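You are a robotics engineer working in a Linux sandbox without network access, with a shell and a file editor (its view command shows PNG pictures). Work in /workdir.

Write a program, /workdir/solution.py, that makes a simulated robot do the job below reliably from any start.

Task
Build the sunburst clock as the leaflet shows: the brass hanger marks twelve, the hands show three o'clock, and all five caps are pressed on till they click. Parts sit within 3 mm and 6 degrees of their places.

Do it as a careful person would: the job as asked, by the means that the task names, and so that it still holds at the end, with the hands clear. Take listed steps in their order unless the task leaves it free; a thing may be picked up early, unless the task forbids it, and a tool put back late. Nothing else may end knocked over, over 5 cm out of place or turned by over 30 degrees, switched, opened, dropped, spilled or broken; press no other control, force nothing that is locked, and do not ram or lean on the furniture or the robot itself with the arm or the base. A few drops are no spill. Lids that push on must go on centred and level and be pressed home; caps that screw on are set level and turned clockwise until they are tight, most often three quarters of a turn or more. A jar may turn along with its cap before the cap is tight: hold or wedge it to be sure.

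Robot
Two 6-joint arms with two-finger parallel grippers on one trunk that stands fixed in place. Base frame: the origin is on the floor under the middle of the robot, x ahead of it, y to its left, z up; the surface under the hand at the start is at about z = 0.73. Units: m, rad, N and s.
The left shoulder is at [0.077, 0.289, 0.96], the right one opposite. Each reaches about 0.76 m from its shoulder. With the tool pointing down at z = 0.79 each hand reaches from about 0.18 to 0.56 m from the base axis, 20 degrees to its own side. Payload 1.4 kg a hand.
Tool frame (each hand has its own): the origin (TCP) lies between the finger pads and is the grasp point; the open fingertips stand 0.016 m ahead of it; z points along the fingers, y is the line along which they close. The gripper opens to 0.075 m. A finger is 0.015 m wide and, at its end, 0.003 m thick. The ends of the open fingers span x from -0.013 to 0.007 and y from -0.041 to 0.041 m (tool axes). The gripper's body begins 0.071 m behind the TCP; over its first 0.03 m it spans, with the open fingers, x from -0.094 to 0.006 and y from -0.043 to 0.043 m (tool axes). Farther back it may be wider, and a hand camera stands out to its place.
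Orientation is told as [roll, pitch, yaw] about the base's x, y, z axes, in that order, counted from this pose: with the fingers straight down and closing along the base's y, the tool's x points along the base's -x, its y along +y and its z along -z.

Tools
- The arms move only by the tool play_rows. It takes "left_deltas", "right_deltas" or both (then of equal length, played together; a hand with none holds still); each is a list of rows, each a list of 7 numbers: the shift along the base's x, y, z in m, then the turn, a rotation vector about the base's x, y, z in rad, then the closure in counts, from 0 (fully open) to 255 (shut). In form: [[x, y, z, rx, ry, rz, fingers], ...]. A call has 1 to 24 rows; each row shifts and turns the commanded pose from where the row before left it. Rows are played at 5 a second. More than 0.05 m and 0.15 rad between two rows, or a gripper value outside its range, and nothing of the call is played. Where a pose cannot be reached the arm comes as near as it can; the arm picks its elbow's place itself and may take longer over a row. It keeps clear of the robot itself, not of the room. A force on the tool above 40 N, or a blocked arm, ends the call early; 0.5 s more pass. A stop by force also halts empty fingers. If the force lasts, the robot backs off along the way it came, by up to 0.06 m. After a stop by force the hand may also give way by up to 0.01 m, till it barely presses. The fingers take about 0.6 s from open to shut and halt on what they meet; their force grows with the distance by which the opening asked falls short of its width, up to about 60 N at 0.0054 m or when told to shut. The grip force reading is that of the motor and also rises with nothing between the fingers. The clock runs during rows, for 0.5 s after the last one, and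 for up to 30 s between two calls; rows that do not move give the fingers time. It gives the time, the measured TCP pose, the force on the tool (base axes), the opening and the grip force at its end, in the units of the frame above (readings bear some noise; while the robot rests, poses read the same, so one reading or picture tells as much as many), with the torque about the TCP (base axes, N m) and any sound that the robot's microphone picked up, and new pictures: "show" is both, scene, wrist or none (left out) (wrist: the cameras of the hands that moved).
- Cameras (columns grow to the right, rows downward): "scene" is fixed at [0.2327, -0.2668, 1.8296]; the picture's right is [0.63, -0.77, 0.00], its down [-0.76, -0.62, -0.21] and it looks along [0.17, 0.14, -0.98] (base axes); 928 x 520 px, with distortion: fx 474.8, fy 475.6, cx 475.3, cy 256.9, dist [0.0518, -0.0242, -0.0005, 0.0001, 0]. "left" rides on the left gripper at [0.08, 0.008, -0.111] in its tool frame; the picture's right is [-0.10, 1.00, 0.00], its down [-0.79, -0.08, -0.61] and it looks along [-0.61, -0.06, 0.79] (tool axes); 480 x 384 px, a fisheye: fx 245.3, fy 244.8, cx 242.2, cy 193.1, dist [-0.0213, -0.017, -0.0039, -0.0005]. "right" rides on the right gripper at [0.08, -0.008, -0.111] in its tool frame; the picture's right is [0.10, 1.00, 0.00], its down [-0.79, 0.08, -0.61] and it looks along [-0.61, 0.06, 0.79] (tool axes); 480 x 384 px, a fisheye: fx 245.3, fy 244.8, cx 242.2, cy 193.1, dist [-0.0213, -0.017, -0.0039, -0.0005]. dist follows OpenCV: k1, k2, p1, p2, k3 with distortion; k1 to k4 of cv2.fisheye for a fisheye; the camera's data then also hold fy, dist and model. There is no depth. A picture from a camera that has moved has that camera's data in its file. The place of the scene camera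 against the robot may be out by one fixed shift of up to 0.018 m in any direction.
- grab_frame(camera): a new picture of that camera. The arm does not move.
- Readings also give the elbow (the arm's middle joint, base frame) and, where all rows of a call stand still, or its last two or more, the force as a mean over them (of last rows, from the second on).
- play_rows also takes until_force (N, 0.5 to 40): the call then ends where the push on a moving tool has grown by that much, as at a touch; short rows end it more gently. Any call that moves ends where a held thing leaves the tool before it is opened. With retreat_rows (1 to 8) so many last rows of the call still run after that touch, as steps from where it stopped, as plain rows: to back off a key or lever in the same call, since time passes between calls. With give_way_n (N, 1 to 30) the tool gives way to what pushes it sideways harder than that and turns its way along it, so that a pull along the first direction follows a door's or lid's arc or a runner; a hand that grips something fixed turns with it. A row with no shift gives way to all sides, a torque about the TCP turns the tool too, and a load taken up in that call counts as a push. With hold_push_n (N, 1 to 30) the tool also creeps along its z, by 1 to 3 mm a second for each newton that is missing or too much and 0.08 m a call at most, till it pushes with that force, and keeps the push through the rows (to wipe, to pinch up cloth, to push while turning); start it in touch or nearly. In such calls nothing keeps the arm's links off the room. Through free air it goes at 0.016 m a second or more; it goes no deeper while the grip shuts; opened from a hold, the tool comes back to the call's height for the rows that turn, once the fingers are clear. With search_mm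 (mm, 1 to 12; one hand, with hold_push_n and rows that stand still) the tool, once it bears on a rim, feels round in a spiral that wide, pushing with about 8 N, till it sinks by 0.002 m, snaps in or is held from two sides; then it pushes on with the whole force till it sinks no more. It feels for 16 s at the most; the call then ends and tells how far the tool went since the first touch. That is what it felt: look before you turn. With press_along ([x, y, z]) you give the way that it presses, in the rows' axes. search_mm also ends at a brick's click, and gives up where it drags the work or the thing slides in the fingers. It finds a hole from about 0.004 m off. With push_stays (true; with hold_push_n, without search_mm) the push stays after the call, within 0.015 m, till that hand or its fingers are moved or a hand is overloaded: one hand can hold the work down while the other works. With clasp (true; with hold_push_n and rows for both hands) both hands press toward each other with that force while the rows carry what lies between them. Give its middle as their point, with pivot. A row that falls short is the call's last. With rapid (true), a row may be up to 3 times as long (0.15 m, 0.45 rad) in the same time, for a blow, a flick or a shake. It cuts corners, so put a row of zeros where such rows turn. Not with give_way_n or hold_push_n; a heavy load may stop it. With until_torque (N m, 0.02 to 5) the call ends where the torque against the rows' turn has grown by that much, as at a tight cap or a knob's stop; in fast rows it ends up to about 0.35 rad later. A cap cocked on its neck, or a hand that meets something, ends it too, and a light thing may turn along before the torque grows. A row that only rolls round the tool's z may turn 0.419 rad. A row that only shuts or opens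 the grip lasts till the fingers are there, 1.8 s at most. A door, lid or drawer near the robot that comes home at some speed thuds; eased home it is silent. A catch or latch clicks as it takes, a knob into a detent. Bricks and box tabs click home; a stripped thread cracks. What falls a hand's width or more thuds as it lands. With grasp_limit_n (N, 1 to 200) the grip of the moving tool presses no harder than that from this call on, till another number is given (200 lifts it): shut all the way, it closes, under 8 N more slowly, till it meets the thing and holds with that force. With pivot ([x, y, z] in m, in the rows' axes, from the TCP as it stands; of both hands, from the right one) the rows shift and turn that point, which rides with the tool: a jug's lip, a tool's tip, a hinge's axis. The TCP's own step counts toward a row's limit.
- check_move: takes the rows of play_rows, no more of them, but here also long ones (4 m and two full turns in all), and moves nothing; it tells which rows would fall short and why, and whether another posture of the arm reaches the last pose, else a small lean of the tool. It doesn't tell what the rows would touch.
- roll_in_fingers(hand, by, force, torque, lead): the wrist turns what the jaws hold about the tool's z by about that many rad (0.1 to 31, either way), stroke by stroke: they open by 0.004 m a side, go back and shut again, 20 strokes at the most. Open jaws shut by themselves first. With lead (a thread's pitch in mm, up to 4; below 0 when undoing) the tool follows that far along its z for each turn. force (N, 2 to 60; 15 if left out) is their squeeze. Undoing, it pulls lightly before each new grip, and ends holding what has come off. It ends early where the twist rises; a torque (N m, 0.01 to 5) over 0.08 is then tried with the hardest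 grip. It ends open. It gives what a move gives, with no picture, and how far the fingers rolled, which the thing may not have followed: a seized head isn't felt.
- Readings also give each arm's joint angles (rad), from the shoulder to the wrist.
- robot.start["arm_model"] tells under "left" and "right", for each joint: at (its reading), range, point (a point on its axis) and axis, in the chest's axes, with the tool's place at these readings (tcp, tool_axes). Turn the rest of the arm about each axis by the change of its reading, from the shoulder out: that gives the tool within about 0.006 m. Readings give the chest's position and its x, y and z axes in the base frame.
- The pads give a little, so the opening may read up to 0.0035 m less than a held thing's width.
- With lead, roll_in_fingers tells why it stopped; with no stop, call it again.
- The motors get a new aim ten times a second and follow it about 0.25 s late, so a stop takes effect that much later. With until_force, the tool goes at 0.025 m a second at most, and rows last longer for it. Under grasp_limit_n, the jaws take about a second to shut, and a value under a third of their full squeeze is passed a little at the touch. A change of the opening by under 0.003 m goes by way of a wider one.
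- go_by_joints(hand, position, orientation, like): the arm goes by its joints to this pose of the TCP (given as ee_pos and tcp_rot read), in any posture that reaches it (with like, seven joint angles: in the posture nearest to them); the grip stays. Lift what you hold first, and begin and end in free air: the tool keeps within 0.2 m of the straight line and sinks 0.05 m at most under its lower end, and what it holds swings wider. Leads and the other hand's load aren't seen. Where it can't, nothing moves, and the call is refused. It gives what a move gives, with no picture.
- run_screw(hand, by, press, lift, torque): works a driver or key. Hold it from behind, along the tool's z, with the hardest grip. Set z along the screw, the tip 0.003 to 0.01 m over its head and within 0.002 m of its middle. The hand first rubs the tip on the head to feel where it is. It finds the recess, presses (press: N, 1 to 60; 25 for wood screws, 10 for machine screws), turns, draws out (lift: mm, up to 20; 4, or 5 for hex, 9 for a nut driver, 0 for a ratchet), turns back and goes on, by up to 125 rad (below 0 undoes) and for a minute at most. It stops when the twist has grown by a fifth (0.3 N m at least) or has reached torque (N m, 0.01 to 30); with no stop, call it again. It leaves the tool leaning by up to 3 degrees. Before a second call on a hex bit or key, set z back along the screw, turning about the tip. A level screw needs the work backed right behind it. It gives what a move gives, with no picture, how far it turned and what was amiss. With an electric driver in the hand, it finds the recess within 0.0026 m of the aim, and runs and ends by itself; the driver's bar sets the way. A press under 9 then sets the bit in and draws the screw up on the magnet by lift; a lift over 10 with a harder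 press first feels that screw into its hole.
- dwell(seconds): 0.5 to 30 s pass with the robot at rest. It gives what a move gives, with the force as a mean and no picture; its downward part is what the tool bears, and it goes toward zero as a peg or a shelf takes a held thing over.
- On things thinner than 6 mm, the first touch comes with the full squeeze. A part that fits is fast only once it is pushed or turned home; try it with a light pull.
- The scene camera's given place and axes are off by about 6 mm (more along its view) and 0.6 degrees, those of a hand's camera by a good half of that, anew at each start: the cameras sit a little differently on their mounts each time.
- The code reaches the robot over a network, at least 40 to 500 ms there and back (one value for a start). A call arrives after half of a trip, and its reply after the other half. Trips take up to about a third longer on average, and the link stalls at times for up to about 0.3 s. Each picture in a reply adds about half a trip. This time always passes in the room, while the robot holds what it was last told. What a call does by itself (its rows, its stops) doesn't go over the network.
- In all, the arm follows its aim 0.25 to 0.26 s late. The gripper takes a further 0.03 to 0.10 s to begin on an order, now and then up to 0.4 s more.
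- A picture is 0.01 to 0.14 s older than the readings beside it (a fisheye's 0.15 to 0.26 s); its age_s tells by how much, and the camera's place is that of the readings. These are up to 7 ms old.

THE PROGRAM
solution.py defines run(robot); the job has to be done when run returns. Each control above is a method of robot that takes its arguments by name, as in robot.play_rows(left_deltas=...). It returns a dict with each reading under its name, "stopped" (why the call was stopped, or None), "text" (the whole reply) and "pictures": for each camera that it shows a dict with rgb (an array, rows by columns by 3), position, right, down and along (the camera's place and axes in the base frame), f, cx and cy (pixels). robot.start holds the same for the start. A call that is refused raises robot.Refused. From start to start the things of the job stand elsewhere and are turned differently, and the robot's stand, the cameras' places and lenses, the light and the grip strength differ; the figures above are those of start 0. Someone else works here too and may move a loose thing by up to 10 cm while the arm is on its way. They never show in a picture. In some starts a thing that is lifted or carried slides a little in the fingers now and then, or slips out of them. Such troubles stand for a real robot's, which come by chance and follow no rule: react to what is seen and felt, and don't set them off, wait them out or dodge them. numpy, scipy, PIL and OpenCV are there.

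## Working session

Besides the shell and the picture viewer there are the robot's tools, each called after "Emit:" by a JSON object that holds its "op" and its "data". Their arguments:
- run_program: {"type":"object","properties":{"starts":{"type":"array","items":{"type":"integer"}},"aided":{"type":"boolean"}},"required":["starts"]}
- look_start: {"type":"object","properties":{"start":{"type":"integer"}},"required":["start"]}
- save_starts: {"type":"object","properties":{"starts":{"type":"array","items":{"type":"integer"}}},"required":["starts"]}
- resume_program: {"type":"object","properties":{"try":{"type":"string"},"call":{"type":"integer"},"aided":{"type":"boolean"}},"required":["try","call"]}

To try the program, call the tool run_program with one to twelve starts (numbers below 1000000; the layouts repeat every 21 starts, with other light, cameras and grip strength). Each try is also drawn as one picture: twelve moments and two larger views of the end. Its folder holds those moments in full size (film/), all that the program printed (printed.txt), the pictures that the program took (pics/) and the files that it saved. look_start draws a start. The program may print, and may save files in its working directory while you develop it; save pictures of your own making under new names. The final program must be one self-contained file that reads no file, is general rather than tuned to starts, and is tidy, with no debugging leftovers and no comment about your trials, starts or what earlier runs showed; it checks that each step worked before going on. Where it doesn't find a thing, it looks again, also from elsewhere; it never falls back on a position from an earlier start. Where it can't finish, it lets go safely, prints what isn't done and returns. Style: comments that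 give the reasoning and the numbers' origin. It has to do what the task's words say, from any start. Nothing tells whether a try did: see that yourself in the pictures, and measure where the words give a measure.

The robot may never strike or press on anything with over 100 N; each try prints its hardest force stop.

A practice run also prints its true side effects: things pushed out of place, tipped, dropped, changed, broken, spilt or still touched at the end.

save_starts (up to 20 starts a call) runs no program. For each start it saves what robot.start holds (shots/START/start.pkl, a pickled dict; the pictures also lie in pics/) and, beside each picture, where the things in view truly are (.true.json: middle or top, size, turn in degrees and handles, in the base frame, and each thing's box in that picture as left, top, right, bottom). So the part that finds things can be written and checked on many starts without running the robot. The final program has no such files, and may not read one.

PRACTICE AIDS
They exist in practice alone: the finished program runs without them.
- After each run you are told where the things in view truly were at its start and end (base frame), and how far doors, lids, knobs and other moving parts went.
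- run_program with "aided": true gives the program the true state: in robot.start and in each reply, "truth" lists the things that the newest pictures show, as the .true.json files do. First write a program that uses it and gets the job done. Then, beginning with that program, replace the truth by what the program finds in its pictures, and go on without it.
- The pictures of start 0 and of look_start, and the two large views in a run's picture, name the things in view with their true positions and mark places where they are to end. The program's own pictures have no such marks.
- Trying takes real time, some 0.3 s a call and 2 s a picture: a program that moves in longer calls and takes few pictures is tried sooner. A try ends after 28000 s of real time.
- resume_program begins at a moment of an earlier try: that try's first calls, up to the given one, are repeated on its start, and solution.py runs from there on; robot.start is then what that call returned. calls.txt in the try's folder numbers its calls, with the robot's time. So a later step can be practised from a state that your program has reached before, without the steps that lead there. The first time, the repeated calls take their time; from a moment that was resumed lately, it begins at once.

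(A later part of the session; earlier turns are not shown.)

```bash
cd /workdir; wc -l src/*.py; cat src/80_job.py
```

```text
    87 src/10_geometry.py
    54 src/20_kinematics.py
    93 src/30_shapes.py
   115 src/35_models.py
   126 src/40_vision.py
   149 src/45_calibration.py
   304 src/50_world.py
   180 src/60_arm.py
   163 src/70_grasps.py
   635 src/80_job.py
  1906 total


# ---------------------------------------------------------------- the job

# Places to look from, about each shoulder: azimuth towards the other arm, radius, height over the table, lean, roll, tilt.
SURVEY = {"right": [(22, 0.36, 0.19, 12, 0, 0), (25, 0.40, 0.17, 12, 60, 0), (42, 0.44, 0.17, 15, 80, 0), (40, 0.27, 0.17, 0, 25, 0),
                    (5, 0.24, 0.17, -5, 0, 0), (-30, 0.24, 0.17, -5, 0, 0), (-62, 0.26, 0.17, 0, -25, 0), (-62, 0.45, 0.17, 15, -70, 0),
                    (-42, 0.49, 0.16, 22, -60, 0), (-20, 0.50, 0.15, 25, -50, 0), (-12, 0.50, 0.15, 25, 50, 0),
                    (8, 0.50, 0.15, 25, 60, 0), (25, 0.44, 0.13, 10, -50, 15)],
          "left": [(40, 0.38, 0.19, 15, 0, 0), (50, 0.42, 0.17, 15, 45, 0), (52, 0.46, 0.15, 20, -30, -12), (30, 0.50, 0.15, 25, -50, 0),
                   (18, 0.50, 0.15, 25, 55, 0), (-5, 0.47, 0.17, 20, 55, 0), (-5, 0.27, 0.17, 0, 0, 0), (30, 0.24, 0.17, -5, 0, 0)]}
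PARKED = (-35, 0.28, 0.2, 0, 0, 0)

# A part's place on the clock; `pin` is how far its pin or the arbor reaches above its underside there.
Goal = namedtuple("Goal", "name pose pin")


def leaflet_steps(clock):
    """The kinds in the leaflet's order, each with its places."""
    def on_pins(hours, seat, top):
        return [Goal(f"at {hour or 12}", clock @ hour_frame(hour) @ shift(PIN_CIRCLE, 0, seat), top - seat) for hour in hours]

    def on_arbor(hour, seat):
        return [Goal("on the arbor", clock @ hour_frame(hour) @ shift(z=seat * MM), ARBOR_TOP - seat * MM)]

    return [(PADAUK, on_pins((0, 3, 6, 9), FLOOR, TALL_PIN)), (MAPLE, on_pins((1, 4, 7, 10), FLOOR, SHORT_PIN)),
            (WALNUT, on_pins((2, 5, 8, 11), FLOOR, SHORT_PIN)), (CAP, on_pins((0, 3, 6, 9), DIAL, TALL_PIN)),
            (ROSETTE, on_arbor(0, 34)), (HOUR_HAND, on_arbor(3, 44)), (MINUTE_HAND, on_arbor(0, 53)), (CAP, on_arbor(0, 62))]


def has_reached(part, goal):
    """A wedge's turn on its pin is set right by its neighbours; a hand's is not."""
    step = difference(part.pose, goal.pose)
    if part.kind is CAP:
        return part.snapped and norm(step[:2]) < 10 * MM
    # A picture tells a place to about 2 mm along its line of sight.
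    return max(norm(step[:2]), abs(step[2])) < 3 * MM and (part.kind.is_round or abs(step[5]) < (4 if part.kind in HANDS else 9) * DEG)


def about_shoulder(arm, azimuth, radius, height, lean, roll, tilt):
    inward = DEG if arm.side == "right" else -DEG
    return shift(*arm.chain.root[:2]) @ rz(azimuth * inward) @ shift(radius, 0, TABLE + height) \
        @ ry(-lean * DEG) @ rx(tilt * inward) @ rz(roll * inward) @ DOWN


class Load:
    """A part in the fingers: its pose in the tool's frame as it was gripped, and as it was last seen."""

    def __init__(self, part, in_hand, width, fine):
        self.part, self.kind, self.width, self.fine = part, part.kind, width, fine
        self.gripped = self.in_hand = in_hand

    def tool_for(self, pose):
        return pose @ inverse(self.in_hand)


Plan = namedtuple("Plan", "cost part arm grasp width opening fine direct risk")


class Builder:
    """Surveys the table and then fits part after part. The right arm fits, since the base stands before it;
    a part that it can't take in a grasp that suits the clock is first laid out afresh by either arm."""

    def __init__(self, robot):
        self.arms = [Arm(robot, "right"), Arm(robot, "left")]
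        self.fitter, self.active = self.arms[0], None
        self.world = self.load = None
        self.tables = {kind: grasp_table(kind) for upright in KINDS for kind in upright.postures}
        self.last_place, self.chance = np.zeros(3), np.random.default_rng(0)

    # ------------------------------------------------------------ looking

    def survey(self):
        """Calibrates each arm on the board and the base, and maps the table from the same pictures."""
        board, views = None, []
        for arm in self.arms:
            arm.regain_command()
        for arm, other in (self.arms, self.arms[::-1]):
            other.follow(np.linspace(other.q, other.joints(about_shoulder(other, *PARKED)), 30), speed=0.2)
            own = []
            for place in SURVEY[arm.side]:
                arm.follow(np.linspace(arm.q, arm.chain.joints(about_shoulder(arm, *place)), 30), speed=0.2)
                own.append(arm.photograph())
            calibration = arm.calibration
            calibration.learn_mount(own)
            board = rough_calibration(calibration, own, board)
            self.world = self.world or World(board)
            for _ in range(2):
                calibration.covariance = calibration.basis @ calibration.basis.T
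                fits = [calibration.learn(view, self.world.landmarks, board, [(self.world.landmarks, board)]) for view in own]
            trace("calibrated", arm.side, calibration.errors[3:9] / DEG, np.array([fit.support if fit else 0 for fit in fits]))  #DBG
            arm.white = self.world.white(own)
            for view in own:
                view.white = arm.white
            views += own
            self.active = arm
        self.world.learn_surroundings(views)
        self.world.search(views, 0.35)

    def look(self, arm, resting_at=None):
        """Takes a picture, places the arm by the board and the base in it, and measures how the load sits in the fingers."""
        view, world, load = arm.photograph(), self.world, self.load
        held = [(load.kind.shape, arm.pose @ load.in_hand)] if load else []
        fit = arm.calibration.learn(view, world.landmarks, world.board, world.blockers(arm.pose[:3, 3]) + held)
        before = arm.pose  #DBG
        arm.correction = view.pose @ inverse(arm.calibration.tool(view.q) @ arm.calibration.mount)
        trace("    look", fit and round(fit.support, 2), fit and fit.count, difference(arm.correction @ before, before) * SC)  #DBG
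        known = len(world.parts)
        world.forget_moved(view, held)
        if resting_at is not None:
            load.gripped = inverse(arm.pose) @ shift(z=resting_at - (arm.pose @ load.gripped)[2, 3]) @ arm.pose @ load.gripped
        if load:
            self.measure_load(arm, view)
        elif len(world.parts) < known:
            world.search([view], 0.55)
        return view

    def measure_load(self, arm, view):
        load, tool = self.load, arm.pose
        axes = np.kron(np.eye(2), tool[:3, :3])

        def fit_from(in_hand, scale, height=np.inf):
            # The pads fix a part across their faces far better than along them.
            prior = axes @ spread(np.array([1.5, 0.7, 1]) * MM * scale, np.array([1.2, 2.5, 1.5]) * DEG * scale) @ axes.T
            prior -= np.outer(prior[2], prior[2]) / (prior[2, 2] + height ** 2)
            return fit_edges(view, load.kind.shape, tool @ in_hand, prior, self.world.blockers(tool[:3, 3]))

        # A part's size in the picture tells its distance to 2 mm only; its height is known better from where it lay.
        fits = [fit_from(load.gripped, 1, 0.1 * MM)]
        # A cap mirrors what lies under it: its edges are faint, and they don't tell its tilt.
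        if fits[0].support < (0.35 if load.kind.upright is CAP else 0.6):
            # The part has slid, swung between the pads, or turned until its sides lie on them.
            upward = inverse(load.gripped)[:3, :3].T[:, 2]
            turns = [(0, a, 0) for a in (-20, -10, 10, 20)] + [upward * a for a in (-24, -12, 12, 24)]
            starts = [load.in_hand, load.gripped]
            starts += [TIP @ nudge(np.eye(4), np.r_[0, 0, 0, turn] * DEG) @ inverse(TIP) @ load.gripped
                       for turn in turns if load.kind.upright is not CAP]
            fits += [fit_from(start, 2) for start in starts]
        fit = max(fits, key=lambda fit: fit.support + 0.06 * (fit is fits[0]))
        trace("    load", fits[0].support, fit.support, fit.count, difference(inverse(tool) @ fit.pose, load.gripped) * SC)  #DBG
        snap(view, "load", [(load.kind.shape, fit.pose, ()), (self.world.landmarks, self.world.board, self.world.blockers(tool[:3, 3]) + [(load.kind.shape, fit.pose)])], fit.pose[:3, 3])  #DBG
        if fit.support > 0.35:
            load.in_hand = inverse(tool) @ fit.pose
            if fit is not fits[0]:
                load.gripped = load.in_hand

    def find(self, kind, most=None):
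        """Looks for a missing part from so many places at the most, first from where its last place is best seen."""
        places = [(arm, about_shoulder(arm, *place)) for arm in self.arms for place in SURVEY[arm.side]]

        def remoteness(item):
            camera = item[1] @ item[0].calibration.mount
            return norm(hit_level(camera[:3, 3], camera[:3, 2] - 0.4 * camera[:3, 1], BOARD_TOP) - self.last_place)

        places.sort(key=remoteness)
        views, missing = [], self.world.missing(kind)
        for arm, place in (places[:3] + sorted(places[3:], key=lambda item: item[0] is not places[2][0]))[:most]:
            self.travel(arm, place)
            views.append(self.look(arm))
            self.world.search(views[-1:], 0.55)
            if self.world.missing(kind) < missing:
                return
        self.world.search(views, 0.35)

    def find_again(self, kind, view):
        """A part has slipped or has been moved; unknown, it could get in the way."""
        missing = self.world.missing(kind)
        self.world.search([view], 0.55)
        if self.world.missing(kind) == missing > 0:
            self.find(kind, 3)

    def loose(self, kind):
        return [part for part in self.world.parts if part.kind.upright is kind and not part.fitted]

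    # ------------------------------------------------------------ going from place to place

    def travel(self, arm, target):
        """Up, across and down, no higher than needed: a part that slips then has no long way to fall."""
        if self.active is not arm:
            self.park(self.active)
            self.active = arm
        arm.regain_command()
        arm.forget_place()
        obstacles, start = Obstacles(self.world.heights()), arm.pose
        carried = apply(self.load.in_hand, self.load.kind.tops[::4] * (1, 1, 0)) if self.load else TIP[None, :3, 3]
        for z in TABLE + np.arange(0.03, 0.25, 0.008):
            ends = np.array([arm.raised(start, z), arm.raised(target, z)])
            poses = arm.calibration.tool(np.linspace(*arm.joints(ends), 60))
            swing = arm.joints(shift(z=np.linspace(*ends[:, 2, 3], 60) - poses[:, 2, 3]) @ poses)
            swing[:, 2] = np.maximum(swing[:, 2], 0.1)
            poses = arm.calibration.tool(swing)
            points = apply(poses, carried)
            # In motion the arm may hang 1 cm below its path.
            if min(obstacles.room(poses, arm.width, obstacles.far).min(), (points[..., 2] - obstacles.far[cells(points)]).min()) > 0.011:
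                break
        paths = [arm.line(start, ends[0]), swing, arm.line(ends[1], target)]
        arm.follow(*[path for path in paths if abs(path[-1] - path[0]).max() > 0.003], speed=0.13 if self.load else 0.18)

    def park(self, arm):
        self.travel(arm, about_shoulder(arm, *PARKED))

    def rise(self, arm, by):
        arm.move(arm.raised(arm.pose, arm.pose[2, 3] + by))

    # ------------------------------------------------------------ choosing

    def near(self, part):
        return [arm for arm in self.arms if norm(part.middle[:2] - arm.chain.root[:2]) < 0.8]

    def fit_costs(self, kind, goals, in_hand, width, obstacles):
        """For each way of holding a part, the costs of its goals, and of each pose that looks the same there.
        A wedge may be let go up to 9 mm above its seat."""
        return np.stack([place_costs(self.fitter, shift(z=9 * MM * (kind in WEDGES)) @ turned(kind, goal.pose), in_hand, width,
                                     obstacles, goal.pin + 6 * MM, 1.5) for goal in goals], 1)

    def grasp_values(self, kind, goals):
        """What remains to be paid after each grasp of a kind, if the part goes on at once."""
        table = self.tables[kind]
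        values = np.where(table.fine, 0.0, np.inf)
        if kind is kind.upright and goals:
            obstacles = Obstacles(self.world.heights([part for part in self.world.parts if not part.fitted]))
            values[table.fine] = self.fit_costs(kind, goals, inverse(table.pose[table.fine]), table.width[table.fine], obstacles).min((1, 2))
        return values

    def plan(self, part, goals, without=()):
        """The cheapest way to take a part: straight to a goal, or to lay it out afresh, which costs 4 more.
        The cost of the picking alone is its risk."""
        table, obstacles = self.tables[part.kind], Obstacles(self.world.heights([part, *without]))
        values, plans = self.grasp_values(part.kind, goals), []
        upright = part.kind is part.kind.upright
        for arm in self.near(part):
            costs, openings = pick_costs(arm, turned(part.kind, part.pose), table, obstacles)
            grasps = turned(part.kind, np.eye(4)) @ table.pose[:, None]
            for other, grasp in part.tried:
                step = difference(grasps, grasp)
                costs += 1.5 * (other is arm) * np.exp(-norm(step[..., 3:]) / 0.25)
            onward = values + (0 if upright else 4) if goals and (arm is self.fitter or not upright) else np.inf + values
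            aside = (4 if upright else 8) + 3 * part.moves
            total = costs + np.minimum(onward, aside)[:, None] + 0.3 * (arm is not self.active)
            n, k = np.unravel_index(total.argmin(), total.shape)
            plans.append(Plan(total[n, k], part, arm, grasps[n, k], table.width[n], openings[n, k], table.fine[n],
                              upright and onward[n] < aside, costs[n, k]))
        return min(plans, key=lambda plan: plan.cost, default=Plan(np.inf, part, *[None] * 6, np.inf))

    def advance(self, kind, goals):
        """One move towards fitting a part of a kind; a goal that is reached leaves the list."""
        if not self.loose(kind):
            self.find(kind)
        if not self.loose(kind):
            raise Trouble(f"no loose {kind.name} is to be seen")
        for part, (n, goal) in product(self.loose(kind), enumerate(goals)):
            if has_reached(part, goal):
                trace("DONE", kind.name, goal.name, difference(part.pose, goal.pose) * SC)  #DBG
                part.fitted = True
                return goals.pop(n)
        # A part that has gone astray on the clock comes first, and one that was seen poorly comes last.
        plan = min((self.plan(part, goals) for part in self.loose(kind)), key=lambda plan: min(plan.cost, 30)
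                   + 6 * max(0, 0.5 - plan.part.quality) - 8 * (self.world.base_distance[cells(plan.part.middle)] < BASE_RADIUS))
< truncated lines 271-383 >
... 10.0), np.isfinite(costs)
        useful = np.isfinite(values)
        picks = place_costs(self.fitter, lying[ok], inverse(table.pose[useful]), table.width[useful] + 6 * MM, obstacles, 15 * MM, 1.5)
        onward[ok] = (picks + (table.cost + values)[useful, None]).min(0, initial=10)
        costs += onward.min(1, keepdims=True) if kind.is_round else onward
        if not np.isfinite(costs.min(initial=np.inf)):
            raise Trouble(f"there is no room to put down the {kind.name}")
        best = np.unravel_index(costs.argmin(), costs.shape)
        trace("LAY", kind.name, spots[best[0]] * 1e3, "cost", costs[best], "onward", onward[best], "spare", spare[best] * 1e3)  #DBG
        self.travel(arm, load.tool_for(shift(z=20 * MM) @ poses[best]))
        self.look(arm)
        arm.move(load.tool_for(poses[best]), 0.04)
        arm.settle(load.tool_for(poses[best]), 5 * MM, 1.5 * MM, 2)
        lying = shift(*-arm.miss(load.tool_for(poses[best]))[:2]) @ lying[best]
        part = self.release(arm, kind, lying)
        part.moves += kind is load.kind
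        self.last_place = part.middle

    def shove(self, part, risk):
        """Slides or turns a part with the shut fingertips, to where it is safer to grip, or else nearer. False if nothing helps."""
        kind, heights = part.kind, self.world.heights([part])
        obstacles, level = Obstacles(heights), shift(*part.pose[:2, 3]) @ rz(heading(part.pose))
        underside = apply(inverse(level) @ part.pose, kind.tops[::3] * (1, 1, 0))

        def badness(pose, risk):
            return min(risk, 15) + 40 * min(norm(apply(pose, np.r_[kind.middle, 0])[:2] - arm.chain.root[:2]) for arm in self.arms)

        options = []
        for contact, direction, poses in shoves(kind):
            frames = level @ poses
            points = apply(frames, underside)
            # It may slide on over a step that it already rests on, but not up a new one.
            free = (heights[cells(points)] < np.maximum(points[..., 2], heights[cells(points[0])].max()) + MM).all(1)
            last = np.cumprod(free).sum() - 1
            for n in range(last, 2, -4):
                pose = (resting_poses(kind, frames[n], heights) or [frames[n]])[0]
                after = min(pick_costs(arm, turned(kind, pose), self.tables[kind], obstacles)[0].min() for arm in self.near(part))
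                # After a shove that failed, chance has a say, so that another one is tried.
                gain = badness(part.pose, risk) - badness(pose, after) - 0.15 * n - 2 * len(part.tried) * self.chance.random()
                options += [(gain, frames[:n + 1], contact, direction)] * bool(after < risk - 1 or np.isinf(risk))
        for gain, frames, contact, direction in sorted(options, key=lambda option: -option[0]):
            # Behind a far edge the leaning fingers come to rest on that edge, and hook it.
            for (behind, resting), arm in product(np.array([(11, 2.5), (6, 5)]) * MM, self.near(part)):
                tips = apply(frames, np.r_[contact - behind * direction, 0][None])[:, 0]
                tips[:, 2] = max(part.pose[2, 3], self.world.ground[cells(tips)].max() - MM) + max(kind.height - 11 * MM, 0)
                tools, costs = touch_poses(arm, tips[0])
                paths = shift(*(tips - tips[0]).T)[:, None] @ tools
                ends = shift(z=resting) @ paths[np.linspace(0, len(tips) - 1, len(tips) // 4 + 2).astype(int)]
                costs = costs + (effort(arm, ends, 10 * MM) + np.where(obstacles.room(ends, 0.0) > 0, 0, np.inf)).max(0)
                if np.isfinite(costs.min()):
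                    trace("SHOVE", kind.name, part.middle * 1e3, arm.side, "risk", risk, "gain", gain, difference(frames[-1], frames[0])[[0, 1, 5]] * SC[[0, 1, 5]], behind * 1e3, "lean", 180 - slope(tools[costs.argmin()]) / DEG, costs.min())  #DBG
                    self.push_along(arm, part, paths[:, costs.argmin()], frames[-1] @ inverse(frames[0]))
                    return True
        return False

    def push_along(self, arm, part, path, motion):
        before = part.pose
        self.travel(arm, shift(z=19 * MM) @ path[0])
        arm.grip(20)
        if not self.confirm(arm, part):
            return
        path, before = shift(*(part.pose - before)[:2, 3]) @ path, part.pose
        part.tried.append((arm, inverse(part.pose) @ path[0]))
        arm.settle(shift(z=15 * MM) @ path[0], 2 * MM, 4 * MM, 2)
        arm.follow(arm.line(arm.pose, path[0]), arm.joints(path), speed=0.035)
        # Where the fingers bear on the part or the table, friction holds the soft arm back.
        for pull in (1.5, 3):
            behind = arm.miss(path[-1]) * (1, 1, 0)
            trace("   behind", arm.miss(path[-1]) * 1e3)  #DBG
            if norm(behind) > 7 * MM:
                arm.move(path[-1], 0.035, pull * unit(behind))
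        # The fingers back away, so as not to take the part along as they rise.
        arm.move(arm.raised(shift(*4 * MM * unit(path[-2, :3, 3] - path[-1, :3, 3])) @ arm.pose, arm.pose[2, 3] + 25 * MM))
        part.pose = motion @ part.pose
        arm.open(50 * MM)
        self.confirm(arm, part)
        if part in self.world.parts and norm(part.pose[:2, 3] - before[:2, 3]) + 0.03 * abs(heading(inverse(before) @ part.pose)) > 0.012:
            part.tried = []

    # ------------------------------------------------------------ fitting

    def offset(self, pose):
        """The load's shift and turn from a pose, in that pose's axes."""
        return difference(inverse(pose) @ self.fitter.pose @ self.load.in_hand, np.eye(4))

    def hover(self, pose):
        """Brings the load to a pose by eye; a hole is only 0.55 mm wider than its pin all round."""
        for _ in range(3):
            self.fitter.settle(self.load.tool_for(pose), 0.5 * MM, 0.9 * MM)
            self.look(self.fitter)
            if norm(self.offset(pose)[:2]) < 0.7 * MM:
                break
        trace("   hover", self.offset(pose) * SC)  #DBG

    def fit(self, goals):
        """Sets the load on its pin and lets go. False if it is held in a way that suits no goal, or won't go on."""
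        arm, load, world = self.fitter, self.load, self.world
        costs = self.fit_costs(load.kind, goals, load.in_hand[None], load.width, Obstacles(world.heights()))[0]
        costs += 0.15 * norm(difference(np.array([load.tool_for(turned(load.kind, goal.pose)) for goal in goals]), arm.pose)[..., 3:])
        if np.isinf(costs.min()):
            return False
        g, k = np.unravel_index(costs.argmin(), costs.shape)
        seat, pin = turned(load.kind, goals[g].pose)[k], goals[g].pin
        trace("FIT", load.kind.name, goals[g].name, costs.min())  #DBG
        self.last_place = seat[:3, 3]
        if not (self.drop_in if load.kind in (MAPLE, WALNUT) else self.thread)(seat, pin):
            self.rise(arm, 20 * MM)
            load.part.moves -= 1
            return False
        part = self.release(arm, load.kind, seat)
        if not part.snapped:
            view = self.look(arm)
            seen = world.relocate(part, view)
            trace("   seat", seen.quality, difference(seen.pose, seat) * SC)  #DBG
            snap(view, "seat", [(part.kind.shape, seen.pose, ())], part.middle)  #DBG
            part.pose = seen.pose if seen.quality > 0.42 else seat
        return True

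    def thread(self, seat, pin):
        """Tries the load on its pin, at the place seen and then round it, and takes it down to its seat."""
        arm, load = self.fitter, self.load
        # A picture leaves open how deep a cap sits in the fingers, and so where its hole is. Its rim is set on the pin first.
        first = shift(*4 * MM * (load.kind is CAP) * load.tool_for(seat)[:3, 1]) @ seat
        self.travel(arm, load.tool_for(first @ shift(z=pin + 7 * MM)))
        self.look(arm)
        if load.kind is CAP:
            arm.settle(load.tool_for(first @ shift(z=pin + 4 * MM)), 1.2 * MM, 2 * MM, 2)
            self.back_off(seat, pin, min(self.lower(first, pin), 0))
        for aside in np.vstack([np.zeros((4, 2)), circle(0.9 * MM, 4), circle(1.6 * MM, 5)]):
            aim = seat @ shift(*aside)
            self.hover(aim @ shift(z=pin + 2.3 * MM))
            sunk = self.lower(aim, pin)
            # A cap goes only 2.5 mm onto its pin before it has to be pressed.
            if load.kind is CAP and sunk > 1.2 * MM and self.press_home():
                return True
            if load.kind is not CAP and sunk > 3.3 * MM:
                arm.move(load.tool_for(aim), 0.04)
                trace("   down", self.offset(seat) * SC)  #DBG
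                return True
            self.back_off(seat, pin, sunk)
        return False

    def lower(self, aim, pin):
        """Sets the load down with about 2 N, and tells how far below the pin's top it has got."""
        self.fitter.step(self.load.tool_for(aim @ shift(z=pin - 6 * MM)), in_free_air=False)
        trace("   try sunk", (pin - self.offset(aim)[2]) * 1e3, self.offset(aim) * SC, self.fitter.reply["right_ft_force"])  #DBG
        return pin - self.offset(aim)[2]

    def back_off(self, seat, pin, sunk):
        """Lifts the load off the pin. If it stood on top, that tells how deep it sits in the fingers."""
        if sunk < 1.2 * MM:
            self.look(self.fitter, resting_at=seat[2, 3] + pin)
        self.fitter.step(shift(z=max(sunk, 0) + 3.5 * MM) @ self.fitter.pose, in_free_air=False)

    def press_home(self):
        """A cap snaps on at 8 to 15 N. From about 25 N on the wrist folds, and the board may slide."""
        arm, start = self.fitter, self.fitter.pose
        for force in (10, 15, 20):
            if not arm.snapped:
                arm.move(start, force=(0, 0, -force))
                trace("   pressed", force, arm.miss(start) * 1e3, arm.reply["right_ft_force"], arm.snapped)  #DBG
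        # The cap may have slid up in the fingers, and a light pull would take it off again.
        arm.move(start, force=(0, 0, -4 * arm.snapped))
        return arm.snapped

    def drop_in(self, seat, pin):
        """The fingers would meet the neighbours before a wedge is on its short pin. So it is let go just above the pin
        and nudged to and fro between the open fingers; if they then shut on nothing, it has dropped into place."""
        arm, load = self.fitter, self.load
        beside = sum(np.sign(apply(inverse(seat), part.middle)[1]) for part in self.world.parts
                     if part.fitted and norm(part.pose[:3, 3] - seat[:3, 3]) < 0.05)
        clear = self.world.clock[2, 3] + DIAL + 1.5 * MM

        def above_neighbours(pose):
            return shift(z=max(0, clear - lowest_point(load.tool_for(pose), load.width))) @ pose

        # It comes down 15 mm further out, where the gap is 4 mm wider on each side, and slides in over the rim and the pin.
        entry, over_pin = seat @ shift(15 * MM, -1.5 * MM * beside), above_neighbours(seat @ shift(z=pin + 1.5 * MM))
        low = shift(z=over_pin[2, 3] - seat[2, 3] + 1.5 * MM) @ entry
        self.travel(arm, load.tool_for(shift(z=WEDGE_THICK + 6 * MM) @ entry))
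        self.look(arm)
        arm.settle(load.tool_for(shift(z=WEDGE_THICK + 3 * MM) @ entry), 1.5 * MM, 2.5 * MM, 2)
        arm.move(load.tool_for(low), 0.03)
        arm.settle(load.tool_for(low), 3 * MM, 1.2 * MM, 2)
        trace("   slot", self.offset(low) * SC, self.offset(seat)[2] * 1e3)  #DBG
        if self.offset(seat)[2] > WEDGE_THICK - MM:
            return False
        arm.move(load.tool_for(shift(z=MM) @ over_pin), 0.02)
        self.look(arm)
        # Beside the hole the pin holds the wedge up, with its point on the floor.
        perched = seat @ shift(z=pin) @ ry(-np.arcsin(pin / (PIN_CIRCLE - WEDGE_TIP)))
        for outward in np.array([0, 0, -0.8, 0.8, 0, -1.4, 1.4]) * MM:
            self.hover(shift(*outward * seat[:3, 0]) @ over_pin)
            arm.open(arm.width + 4.5 * MM)
            cage = shift(z=clear - lowest_point(arm.pose, arm.width)) @ arm.pose
            for across in np.array([1, -1, 0]) * (-beside or 1):
                arm.move(shift(*3.5 * MM * across * seat[:3, 1]) @ cage, 0.015)
                trace("      cage", (inverse(seat) @ arm.pose - inverse(seat) @ cage)[:3, 3] * 1e3)  #DBG
            arm.settle(cage, 2 * MM, 0.9 * MM, 2)
            arm.grip(15)
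            trace("   drop", outward * 1e3, "width", arm.width * 1e3, arm.miss(cage) * 1e3)  #DBG
            if arm.width < 0.5 * load.width:
                return True
            across = load.in_hand[1, 3]
            load.gripped = load.in_hand = inverse(arm.pose) @ shift(*outward * seat[:3, 0]) @ perched
            load.gripped[1, 3] = across
            self.look(arm)
            trace("   perched", self.offset(seat) * SC)  #DBG
            over_pin = above_neighbours(shift(z=1.5 * MM) @ perched)
        return False

    # ------------------------------------------------------------ all of it

    def recover(self):
        """After trouble: puts down what is still held, gets clear and looks round."""
        arm, load = self.active, self.load
        arm.regain_command()
        if load and arm.width > 0.4 * load.width and not arm.snapped:
            with suppress(Trouble):
                self.rise(arm, 20 * MM)
            with suppress(Trouble):
                self.lay_out(arm, [])
        if self.load and arm.width > 0.4 * load.width:
            corners = apply(arm.pose @ load.in_hand, load.kind.tops * (1, 1, 0))
            with suppress(Trouble):
                arm.move(shift(z=-(corners[:, 2] - self.world.heights()[cells(corners)]).min().clip(0)) @ arm.pose)
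                self.release(arm, load.kind, arm.pose @ load.in_hand)
        lost, self.load = self.load, None
        with suppress(Trouble):
            arm.open(max(arm.width + 10 * MM, 30 * MM))
        if lost:
            self.last_place = arm.pose[:3, 3]
        with suppress(Trouble):
            self.rise(arm, 35 * MM)
        with suppress(Trouble):
            arm.regain_command()
            view = self.look(arm)
            if lost:
                self.find_again(lost.kind.upright, view)

    def build(self):
        self.survey()
        steps = leaflet_steps(self.world.clock)
        self.world.seats = [(kind, goal.pose) for kind, goals in steps for goal in goals]
        for kind, goals in steps:
            for _ in range(8 * len(goals) + 8):
                if not goals:
                    break
                try:
                    self.advance(kind, goals)
                except Trouble as trouble:
                    print(str(trouble)[:90])
                    trace("TROUBLE", trouble)  #DBG
                    self.recover()
            if goals:
                break
        with suppress(Trouble):
            self.park(self.active)
        for kind, goals in steps:
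            for goal in goals:
                print("Not done:", kind.name, goal.name)


def run(robot):
    Builder(robot).build()
```

```bash
cd /workdir; cat src/70_grasps.py
```

```text
# ---------------------------------------------------------------- grasps

def gripper_points():
    """Points on the gripper's outside: x, y, z, the share of the opening that adds to y, and the room asked for."""
    depths = np.array([16, 12, 8, 4.4, -3, -10, -16, -23, -31, -40, -47, -54]) * MM
    front, inner, outer = (np.interp(-depths, -FINGER[:, 0], FINGER[:, k]) for k in (1, 2, 3))
    room = np.interp(-depths, [-0.005, 0.03], [1.2 * MM, 6 * MM])
    finger = [np.c_[x, side * y, depths, np.full(12, side / 2), room] for side in (1, -1)
              for x, y in ((front, inner), (front, outer), (np.full(12, FINGER_BACK), outer), (front / 2 + 0.003, outer))]
    body = [(x, y, z, 0, 0.008) for x in np.linspace(-0.094, 0.006, 5) for y in (-0.043, 0, 0.043) for z in (-0.071, -0.11)]
    camera = [(0.083 + x, y, -0.116, 0, 0.028) for x, y in np.vstack([circle(0.02, 8), (0, 0)])]
    bracket = [(x, y, -0.1, 0, 0.02) for x in (0.025, 0.045) for y in (-0.012, 0.012)]
    return np.vstack(finger + [body, camera, bracket])


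GRIPPER = gripper_points()


def lowest_point(tool, width):
    return apply(tool, GRIPPER[:, :3] + np.outer(width * GRIPPER[:, 3], (0, 1, 0)))[:, 2].min()


class Obstacles:
    """A map of heights, widened by 2 mm for the fingertips and by 8 mm for the rest of the gripper."""

    def __init__(self, heights):
        self.near, self.wider, self.far = (cv2.dilate(heights, disc(by * MM)) for by in (2, 4, 8))

    def room(self, tools, width, tips=None):
        """Height to spare under the gripper at each pose of the tool."""
        local = GRIPPER[:, :3] + np.multiply.outer(width, GRIPPER[:, 3])[..., None] * (0, 1, 0)
        points = apply(tools, local)
        at = cells(points)
        below = np.where(GRIPPER[:, 2] > 0, (self.near if tips is None else tips)[at], self.far[at])
        return (points[..., 2] - below - GRIPPER[:, 4]).min(-1)


def pinch(lean, side=0.0):
    """The tool with the middle of its fingertips at the origin, closing along y and leaning towards x."""
    return rx(side) @ ry(-lean) @ DOWN @ shift(-MM, 0, -FINGER_TIP)


def tipped(in_hand):
    """A held part's orientation once the tool has gone from one end of its lean to the other, about 70 degrees."""
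    leans_out = inverse(in_hand)[2, 0] < 0
    return pinch((-26 if leans_out else 45) * DEG) @ in_hand


Grasps = namedtuple("Grasps", "pose width fine cost")


def grasp_table(kind):
    """Ways to hold a part: the tool's pose in its frame, the width held, whether the part can be fitted so, a cost."""
    leans = np.array([-26, -15, -7, 0, 7, 15, 22, 28, 34, 40, 45])
    # Each way: where along the part, the fingertips' height, the turn against the part (degrees), fine, cost.
    if kind in WEDGES:
        # Maple and walnut are taken by their top 5 mm, so that the fingers stay above their neighbours on the clock.
        ways = [(-7, 5 if kind is PADAUK else 8, 0, True, 0)]
        # Gripped askew by 30 degrees, a wedge jams between the pads' slanted edges and is squeezed out.
        ways += [(x, z, turn, False, abs(x + 12) / 30 + z / 10 + (turn / 16) ** 2) for x in (5, -4, -14, -26) for z in (3.5, 7)
                 for turn in (0, 10, -10, 20, -20)]
    elif kind in HANDS:
        # Turned further than 30 degrees the fingers come over the blade, which is 2 mm high.
        ways = [(0, 3 if abs(turn) < 40 else 4.5, turn, abs(turn) < 40, abs(turn) / 40) for turn in range(-75, 91, 15)]
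    elif kind is LYING_CAP:
        ways = [(0, 2.5, turn, turn == 0, abs(turn) / 20) for turn in (0, 20, -20, 70, -70, 90)]
    else:
        ways = [(0, 3.2, 0, True, 0)]
    pad = np.array([(x, 0, z) for z in np.arange(16, -11, -1.0) for x in (7, np.interp(z, FINGER[::-1, 0] / MM, FINGER[::-1, 1] / MM))]) * MM
    rows = []
    for (x, z, turn, fine, cost), flip, lean in product(ways, [0] if kind.is_round else [0, 180], leans):
        frame = shift(x * MM) @ rz((turn + flip) * DEG)
        touching = apply(pinch(lean * DEG), pad)
        lift = z * MM - touching[:, 2].min()
        touching = touching[touching[:, 2] + lift < kind.height, 0]
        # The pads, which may lean, are set with the middle of what touches at the chosen place.
        along = (touching.min() + touching.max()) / 2 * (kind in WEDGES)
        solid = apply(inverse(frame), kind.tops[kind.tops[:, 2] > z * MM])
        across = solid[abs(solid[:, 0]) < np.ptp(touching) / 2, 1]
        width = np.ptp(across) + MM
        for side in (0,) if fine and kind in WEDGES else (0, -10, 10):
            pose = frame @ shift(-along, (across.min() + across.max()) / 2, lift + (width / 2 + 0.002) * abs(np.sin(side * DEG))) \
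                @ pinch(lean * DEG, side * DEG)
            depth = kind.height - z * MM - width * abs(np.sin(side * DEG))
            if kind is kind.upright:
                # A shallow grip, or one that has to press, holds only with the fingers nearly upright.
                most = 15 if fine and kind in (MAPLE, WALNUT, CAP) else 30
                suits, price = abs(lean) <= most, (lean / 30) ** 2 + 1.5 * (abs(lean) == most)
            else:
                suits, price = not -25 < lean < 35 and tipped(inverse(pose))[2, :3] @ kind.crown > kind.crown[2] + 0.5, 0
            if width < FULL_WIDTH - 8 * MM and depth > 2 * MM:
                rows.append((pose, width, fine and side == 0 and suits, cost + price + abs(side) / 7))
    return Grasps(*map(np.array, zip(*rows)))


def turned(kind, pose):
    """The poses at which a part looks the same."""
    return pose @ rz(np.arange(0, 360, 15) * DEG if kind.is_round else np.zeros(1))


def effort(arm, tools, rise, care=0.3):
    """A cost for reaching poses of the tool and for rising from them. It grows towards the joints' limits and the trunk,
    and, by the care that the work needs, as the elbow stretches: the tool's height then scatters more and more."""
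    q = arm.joints(tools)
    margin = np.minimum(arm.chain.margin(q), arm.chain.margin(arm.joints(shift(z=rise) @ tools)))
    # The robot keeps the camera and the gripper's body 0.18 m ahead of its middle, and the camera off the forearm.
    ends = apply(tools, np.array([(0.09, 0, -0.111), (-0.1, 0, -0.09)]))
    margin = np.minimum(margin, 5 * np.maximum(ends[..., 0] - 0.195, abs(ends[..., 1]) - 0.36).min(-1))
    margin = np.minimum(margin, 2.8 - q[..., 2] + q[..., 3])
    scatter = (0.6 / np.sin(np.clip(q[..., 2], 0.2, np.pi / 2))) ** 4
    return np.where(margin > 0.02, 0.08 / (np.maximum(margin, 0) + 0.03) + np.minimum(care * scatter, 6), np.inf)


def pick_costs(arm, poses, grasps, obstacles):
    """For each way of holding a part and each of its equal poses: the cost of picking it so, and the opening to come with."""
    tools = poses @ grasps.pose[:, None]
    cost = effort(arm, tools, 15 * MM, np.where(grasps.fine, 1.5, 0.3)[:, None]) + grasps.cost[:, None]
    ok = np.isfinite(cost)
    tools, width = tools[ok], np.broadcast_to(grasps.width[:, None], ok.shape)[ok]
    extra, opening = np.full(len(tools), np.inf), np.zeros(cost.shape)
    closes = obstacles.room(tools, width) > 0
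    # A wide opening and room beside the fingers forgive more.
    for gap, tips, price in ((3.5 * MM, obstacles.near, 1.6), (3.5 * MM, obstacles.wider, 0.8), (7 * MM, obstacles.wider, 0)):
        wide = np.minimum(width + 2 * gap, FULL_WIDTH)
        fits = closes & (obstacles.room(tools, wide, tips) > 0)
        extra[fits] = price
        opening[ok] = np.where(fits, wide, opening[ok])
    cost[ok] += extra
    return cost, opening


def place_costs(arm, poses, in_hand, width, obstacles, rise, care):
    """The cost of leaving a part at poses (second axis), for each way it is held (first axis)."""
    tools = poses @ inverse(in_hand)[:, None]
    cost = effort(arm, tools, rise, care)
    ok = np.isfinite(cost)
    width = np.broadcast_to(np.reshape(width, (-1, 1)), ok.shape)[ok]
    cost[ok] += np.where(np.minimum(obstacles.room(tools[ok], width), obstacles.room(tools[ok], width + 8 * MM)) > 0, 0, np.inf)
    return cost


def shoves(kind):
    """Ways to shove a part, in its frame: the point of its outline that is pushed, the direction, and its poses at every 5 mm."""
    ways = [(kind.middle, shift(*step), 27) for step in circle(5 * MM, 16)]
    # Pushed near one end, a wedge turns about the other.
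    ways += [(np.array([x, 0]), shift(pivot) @ rz(sign * 5 * MM / (x - pivot)) @ shift(-pivot), 16)
             for x, pivot in np.array([(-42, 17), (8, -60)]) * MM for sign in (1, -1) if kind in WEDGES]
    for start, step, count in ways:
        direction = unit(apply(step, np.r_[start, 0])[:2] - start)
        line = start - np.arange(80)[:, None] * MM * direction
        yield line[kind.shape.top(line) > 0][-1], direction, np.array([np.linalg.matrix_power(step, n) for n in range(count)])


def touch_poses(arm, point):
    """Poses at which the shut fingertips touch a level surface at a point, with a cost that grows with their lean."""
    lean, roll = np.array(list(product(range(0, 60, 5), range(-90, 91, 30)))).T * DEG
    outward = point[:2] - arm.chain.root[:2]
    tools = rz(np.arctan2(outward[1], outward[0])) @ ry(-lean) @ rz(roll) @ DOWN
    tips = apply(tools, GRIPPER[GRIPPER[:, 2] == GRIPPER[:, 2].max(), :3])
    lowest = np.exp(-(tips[..., 2:] - tips[..., 2:].min(1, keepdims=True)) / (0.3 * MM))
    return shift(*(point - (tips * lowest).sum(1) / lowest.sum(1)).T) @ tools, (lean / 0.7) ** 2
```

```bash
cd /workdir; sed -n 268,386p src/80_job.py
```

```text
    def set_free(self, plan):
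        """A part that no safe grasp fits is either hemmed in by a neighbour, which is moved, or is shoved to a better place."""
        part = plan.part
        for other in self.world.parts:
            if other is not part and not other.fitted and other.kind not in HANDS and other.moves < 2 \
                    and norm(other.middle - part.middle) < 0.17 and self.plan(part, [], [other]).risk < 5:
                clearing = self.plan(other, [])
                if clearing.risk < 5:
                    if self.pick(clearing):
                        self.lay_out(clearing.arm, [], part)
                    return True
        return (part.kind not in HANDS or np.isinf(plan.risk)) and self.shove(part, plan.risk)

    # ------------------------------------------------------------ handling

    def confirm(self, arm, part):
        """Looks at a part from just above it. True if it lies as it was thought to."""
        known = list(self.world.parts)
        view = self.look(arm)
        seen = self.world.relocate(part, view)
        step = difference(seen.pose, part.pose)
        trace("   seen", seen.kind.name, seen.quality, step * SC)  #DBG
        snap(view, "seen", [(seen.kind.shape, seen.pose, ())], part.middle)  #DBG
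        self.last_place = part.middle
        if seen.quality < 0.42 or part not in self.world.parts:
            self.world.parts = [other for other in self.world.parts if other is not part]
            if not any(other.kind is part.kind and other not in known for other in self.world.parts):
                self.find_again(part.kind.upright, view)
            return False
        same = seen.kind is part.kind and norm(seen.middle - part.middle) < 6 * MM and norm(step[3:]) < 7 * DEG
        part.kind, part.pose, part.quality = seen.kind, seen.pose, seen.quality
        return same

    def pick(self, plan):
        arm, part = plan.arm, plan.part
        trace("PICK", part.kind.name, part.middle * 1e3, arm.side, "cost", plan.cost, "direct" * int(plan.direct), "fine" * int(plan.fine), "lean", 180 - slope(plan.grasp) / DEG, "turn", wrap(np.arctan2(plan.grasp[0, 1], plan.grasp[1, 1]), np.pi) / DEG, "w", plan.width * 1e3, plan.opening * 1e3)  #DBG
        part.tried.append((arm, plan.grasp))
        above = shift(z=part.kind.height + 8 * MM - (plan.grasp @ TIP)[2, 3])
        self.travel(arm, above @ part.pose @ plan.grasp)
        arm.open(plan.opening)
        if not self.confirm(arm, part):
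            part.tried.pop()
            return False
        target = part.pose @ plan.grasp
        arm.settle(shift(z=-5 * MM) @ above @ target, 1.5 * MM, 10 * MM, 2)
        arm.move(target, 0.04)
        if not arm.settle(target, 1.5 * MM, 1.2 * MM) and (norm(arm.miss(target)) > 5 * MM or arm.miss(target)[2] < -2 * MM):
            raise Trouble(f"the fingers didn't get down beside the {part.kind.name}")
        arm.grip(40 if part.kind is CAP else 20)
        arm.snapped = False
        in_hand = inverse(arm.pose) @ part.pose
        in_hand[1, 3] = inverse(plan.grasp)[1, 3]
        trace("   gripped", arm.width * 1e3, arm.miss(target) * 1e3)  #DBG
        if arm.width < 0.5 * plan.width:
            raise Trouble(f"the fingers missed the {part.kind.name}")
        if part.kind in HANDS:
            paint(self.world.fixed, prism(circle(13 * MM, 12), -BLOCK, 0), part.pose)
        self.world.parts.remove(part)
        self.load = Load(part, in_hand, plan.width, plan.fine)
        self.rise(arm, 18 * MM)
        self.look(arm)
        if arm.width < 0.4 * plan.width:
            raise Trouble(f"the {part.kind.name} was left behind")
        return True

    def release(self, arm, kind, pose):
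        """Lets go of the load, which is then taken to lie at a pose."""
        part, width = self.load.part, max(self.load.width, arm.width + 2 * MM)
        arm.move(arm.pose)
        arm.open(width + 8 * MM)
        part.kind, part.pose, part.snapped, part.tried, self.load = kind, pose, arm.snapped, [], None
        self.world.parts.append(part)
        self.rise(arm, 28 * MM)
        return part

    def lay_out(self, arm, goals, clear_of=None):
        """Puts the load down on a free, level spot from which the next grasp is easy; a cap is turned towards upright."""
        load, world = self.load, self.world
        kind, rest, result = load.kind, np.eye(4), np.eye(4)
        if load.fine and kind is not kind.upright:
            # Tipped by 70 degrees a cap falls the rest of a quarter turn by itself.
            rest = tipped(load.in_hand)
            corners = apply(rest, kind.corners)
            rest = shift(*-corners[:, :2].mean(0), -corners[:, 2].min()) @ rest
            crown = rest[:3, :3] @ kind.crown
            kind, result = CAP if crown[2] > 0.7 else LYING_CAP, rz(np.arctan2(crown[1], crown[0]))
        # If the part has rolled in the fingers, one of them may reach below it.
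        rest = shift(z=max(0, 2 * MM - lowest_point(load.tool_for(rest), load.width + 8 * MM))) @ rest
        heights = world.heights()
        uneven = (heights > world.ground) | ~world.in_play | (world.base_distance < 0.13) | (abs(world.board_depth) < CELL)
        room = cv2.distanceTransform((~uneven).astype(np.uint8), cv2.DIST_L2, 3) * CELL
        spots = np.dstack([MAP, world.ground])[::10, ::10][room[::10, ::10] > 0.02]
        spots = spots[np.all([abs(norm(spots[:, :2] - one.chain.root[:2]) - 0.42) < 0.16 for one in (arm, self.fitter)], 0)]
        frames = shift(*spots.T)[:, None] @ rz(np.arange(0, 360, 30) * DEG)
        lying = frames @ result @ shift(*-kind.middle)
        spare = room[cells(apply(lying, kind.tops[::6]))].min(-1)
        costs = np.where(spare > 5 * MM, 0.02 / (spare + 1e-6), np.inf) + 2 * norm(spots - arm.pose[:3, 3])[:, None] \
            + 0.5 * (spots[:, 2:] < BOARD_TOP)
        if clear_of:
            costs += 5 * (norm(spots - clear_of.middle) < 0.22)[:, None]
        poses, obstacles, ok = frames @ rest @ shift(*-load.kind.middle), Obstacles(heights), np.isfinite(costs)
        costs[ok] += place_costs(arm, poses[ok], load.in_hand[None], load.width, obstacles, 20 * MM, 0.3)[0]
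        table, values = self.tables[kind], self.grasp_values(kind, goals)
        onward, ok = np.full(costs.shape, 10.0), np.isfinite(costs)
        useful = np.isfinite(values)
        picks = place_costs(self.fitter, lying[ok], inverse(table.pose[useful]), table.width[useful] + 6 * MM, obstacles, 15 * MM, 1.5)
        onward[ok] = (picks + (table.cost + values)[useful, None]).min(0, initial=10)
        costs += onward.min(1, keepdims=True) if kind.is_round else onward
        if not np.isfinite(costs.min(initial=np.inf)):
            raise Trouble(f"there is no room to put down the {kind.name}")
        best = np.unravel_index(costs.argmin(), costs.shape)
        trace("LAY", kind.name, spots[best[0]] * 1e3, "cost", costs[best], "onward", onward[best], "spare", spare[best] * 1e3)  #DBG
        self.travel(arm, load.tool_for(shift(z=20 * MM) @ poses[best]))
        self.look(arm)
        arm.move(load.tool_for(poses[best]), 0.04)
        arm.settle(load.tool_for(poses[best]), 5 * MM, 1.5 * MM, 2)
        lying = shift(*-arm.miss(load.tool_for(poses[best]))[:2]) @ lying[best]
        part = self.release(arm, kind, lying)
        part.moves += kind is load.kind
```

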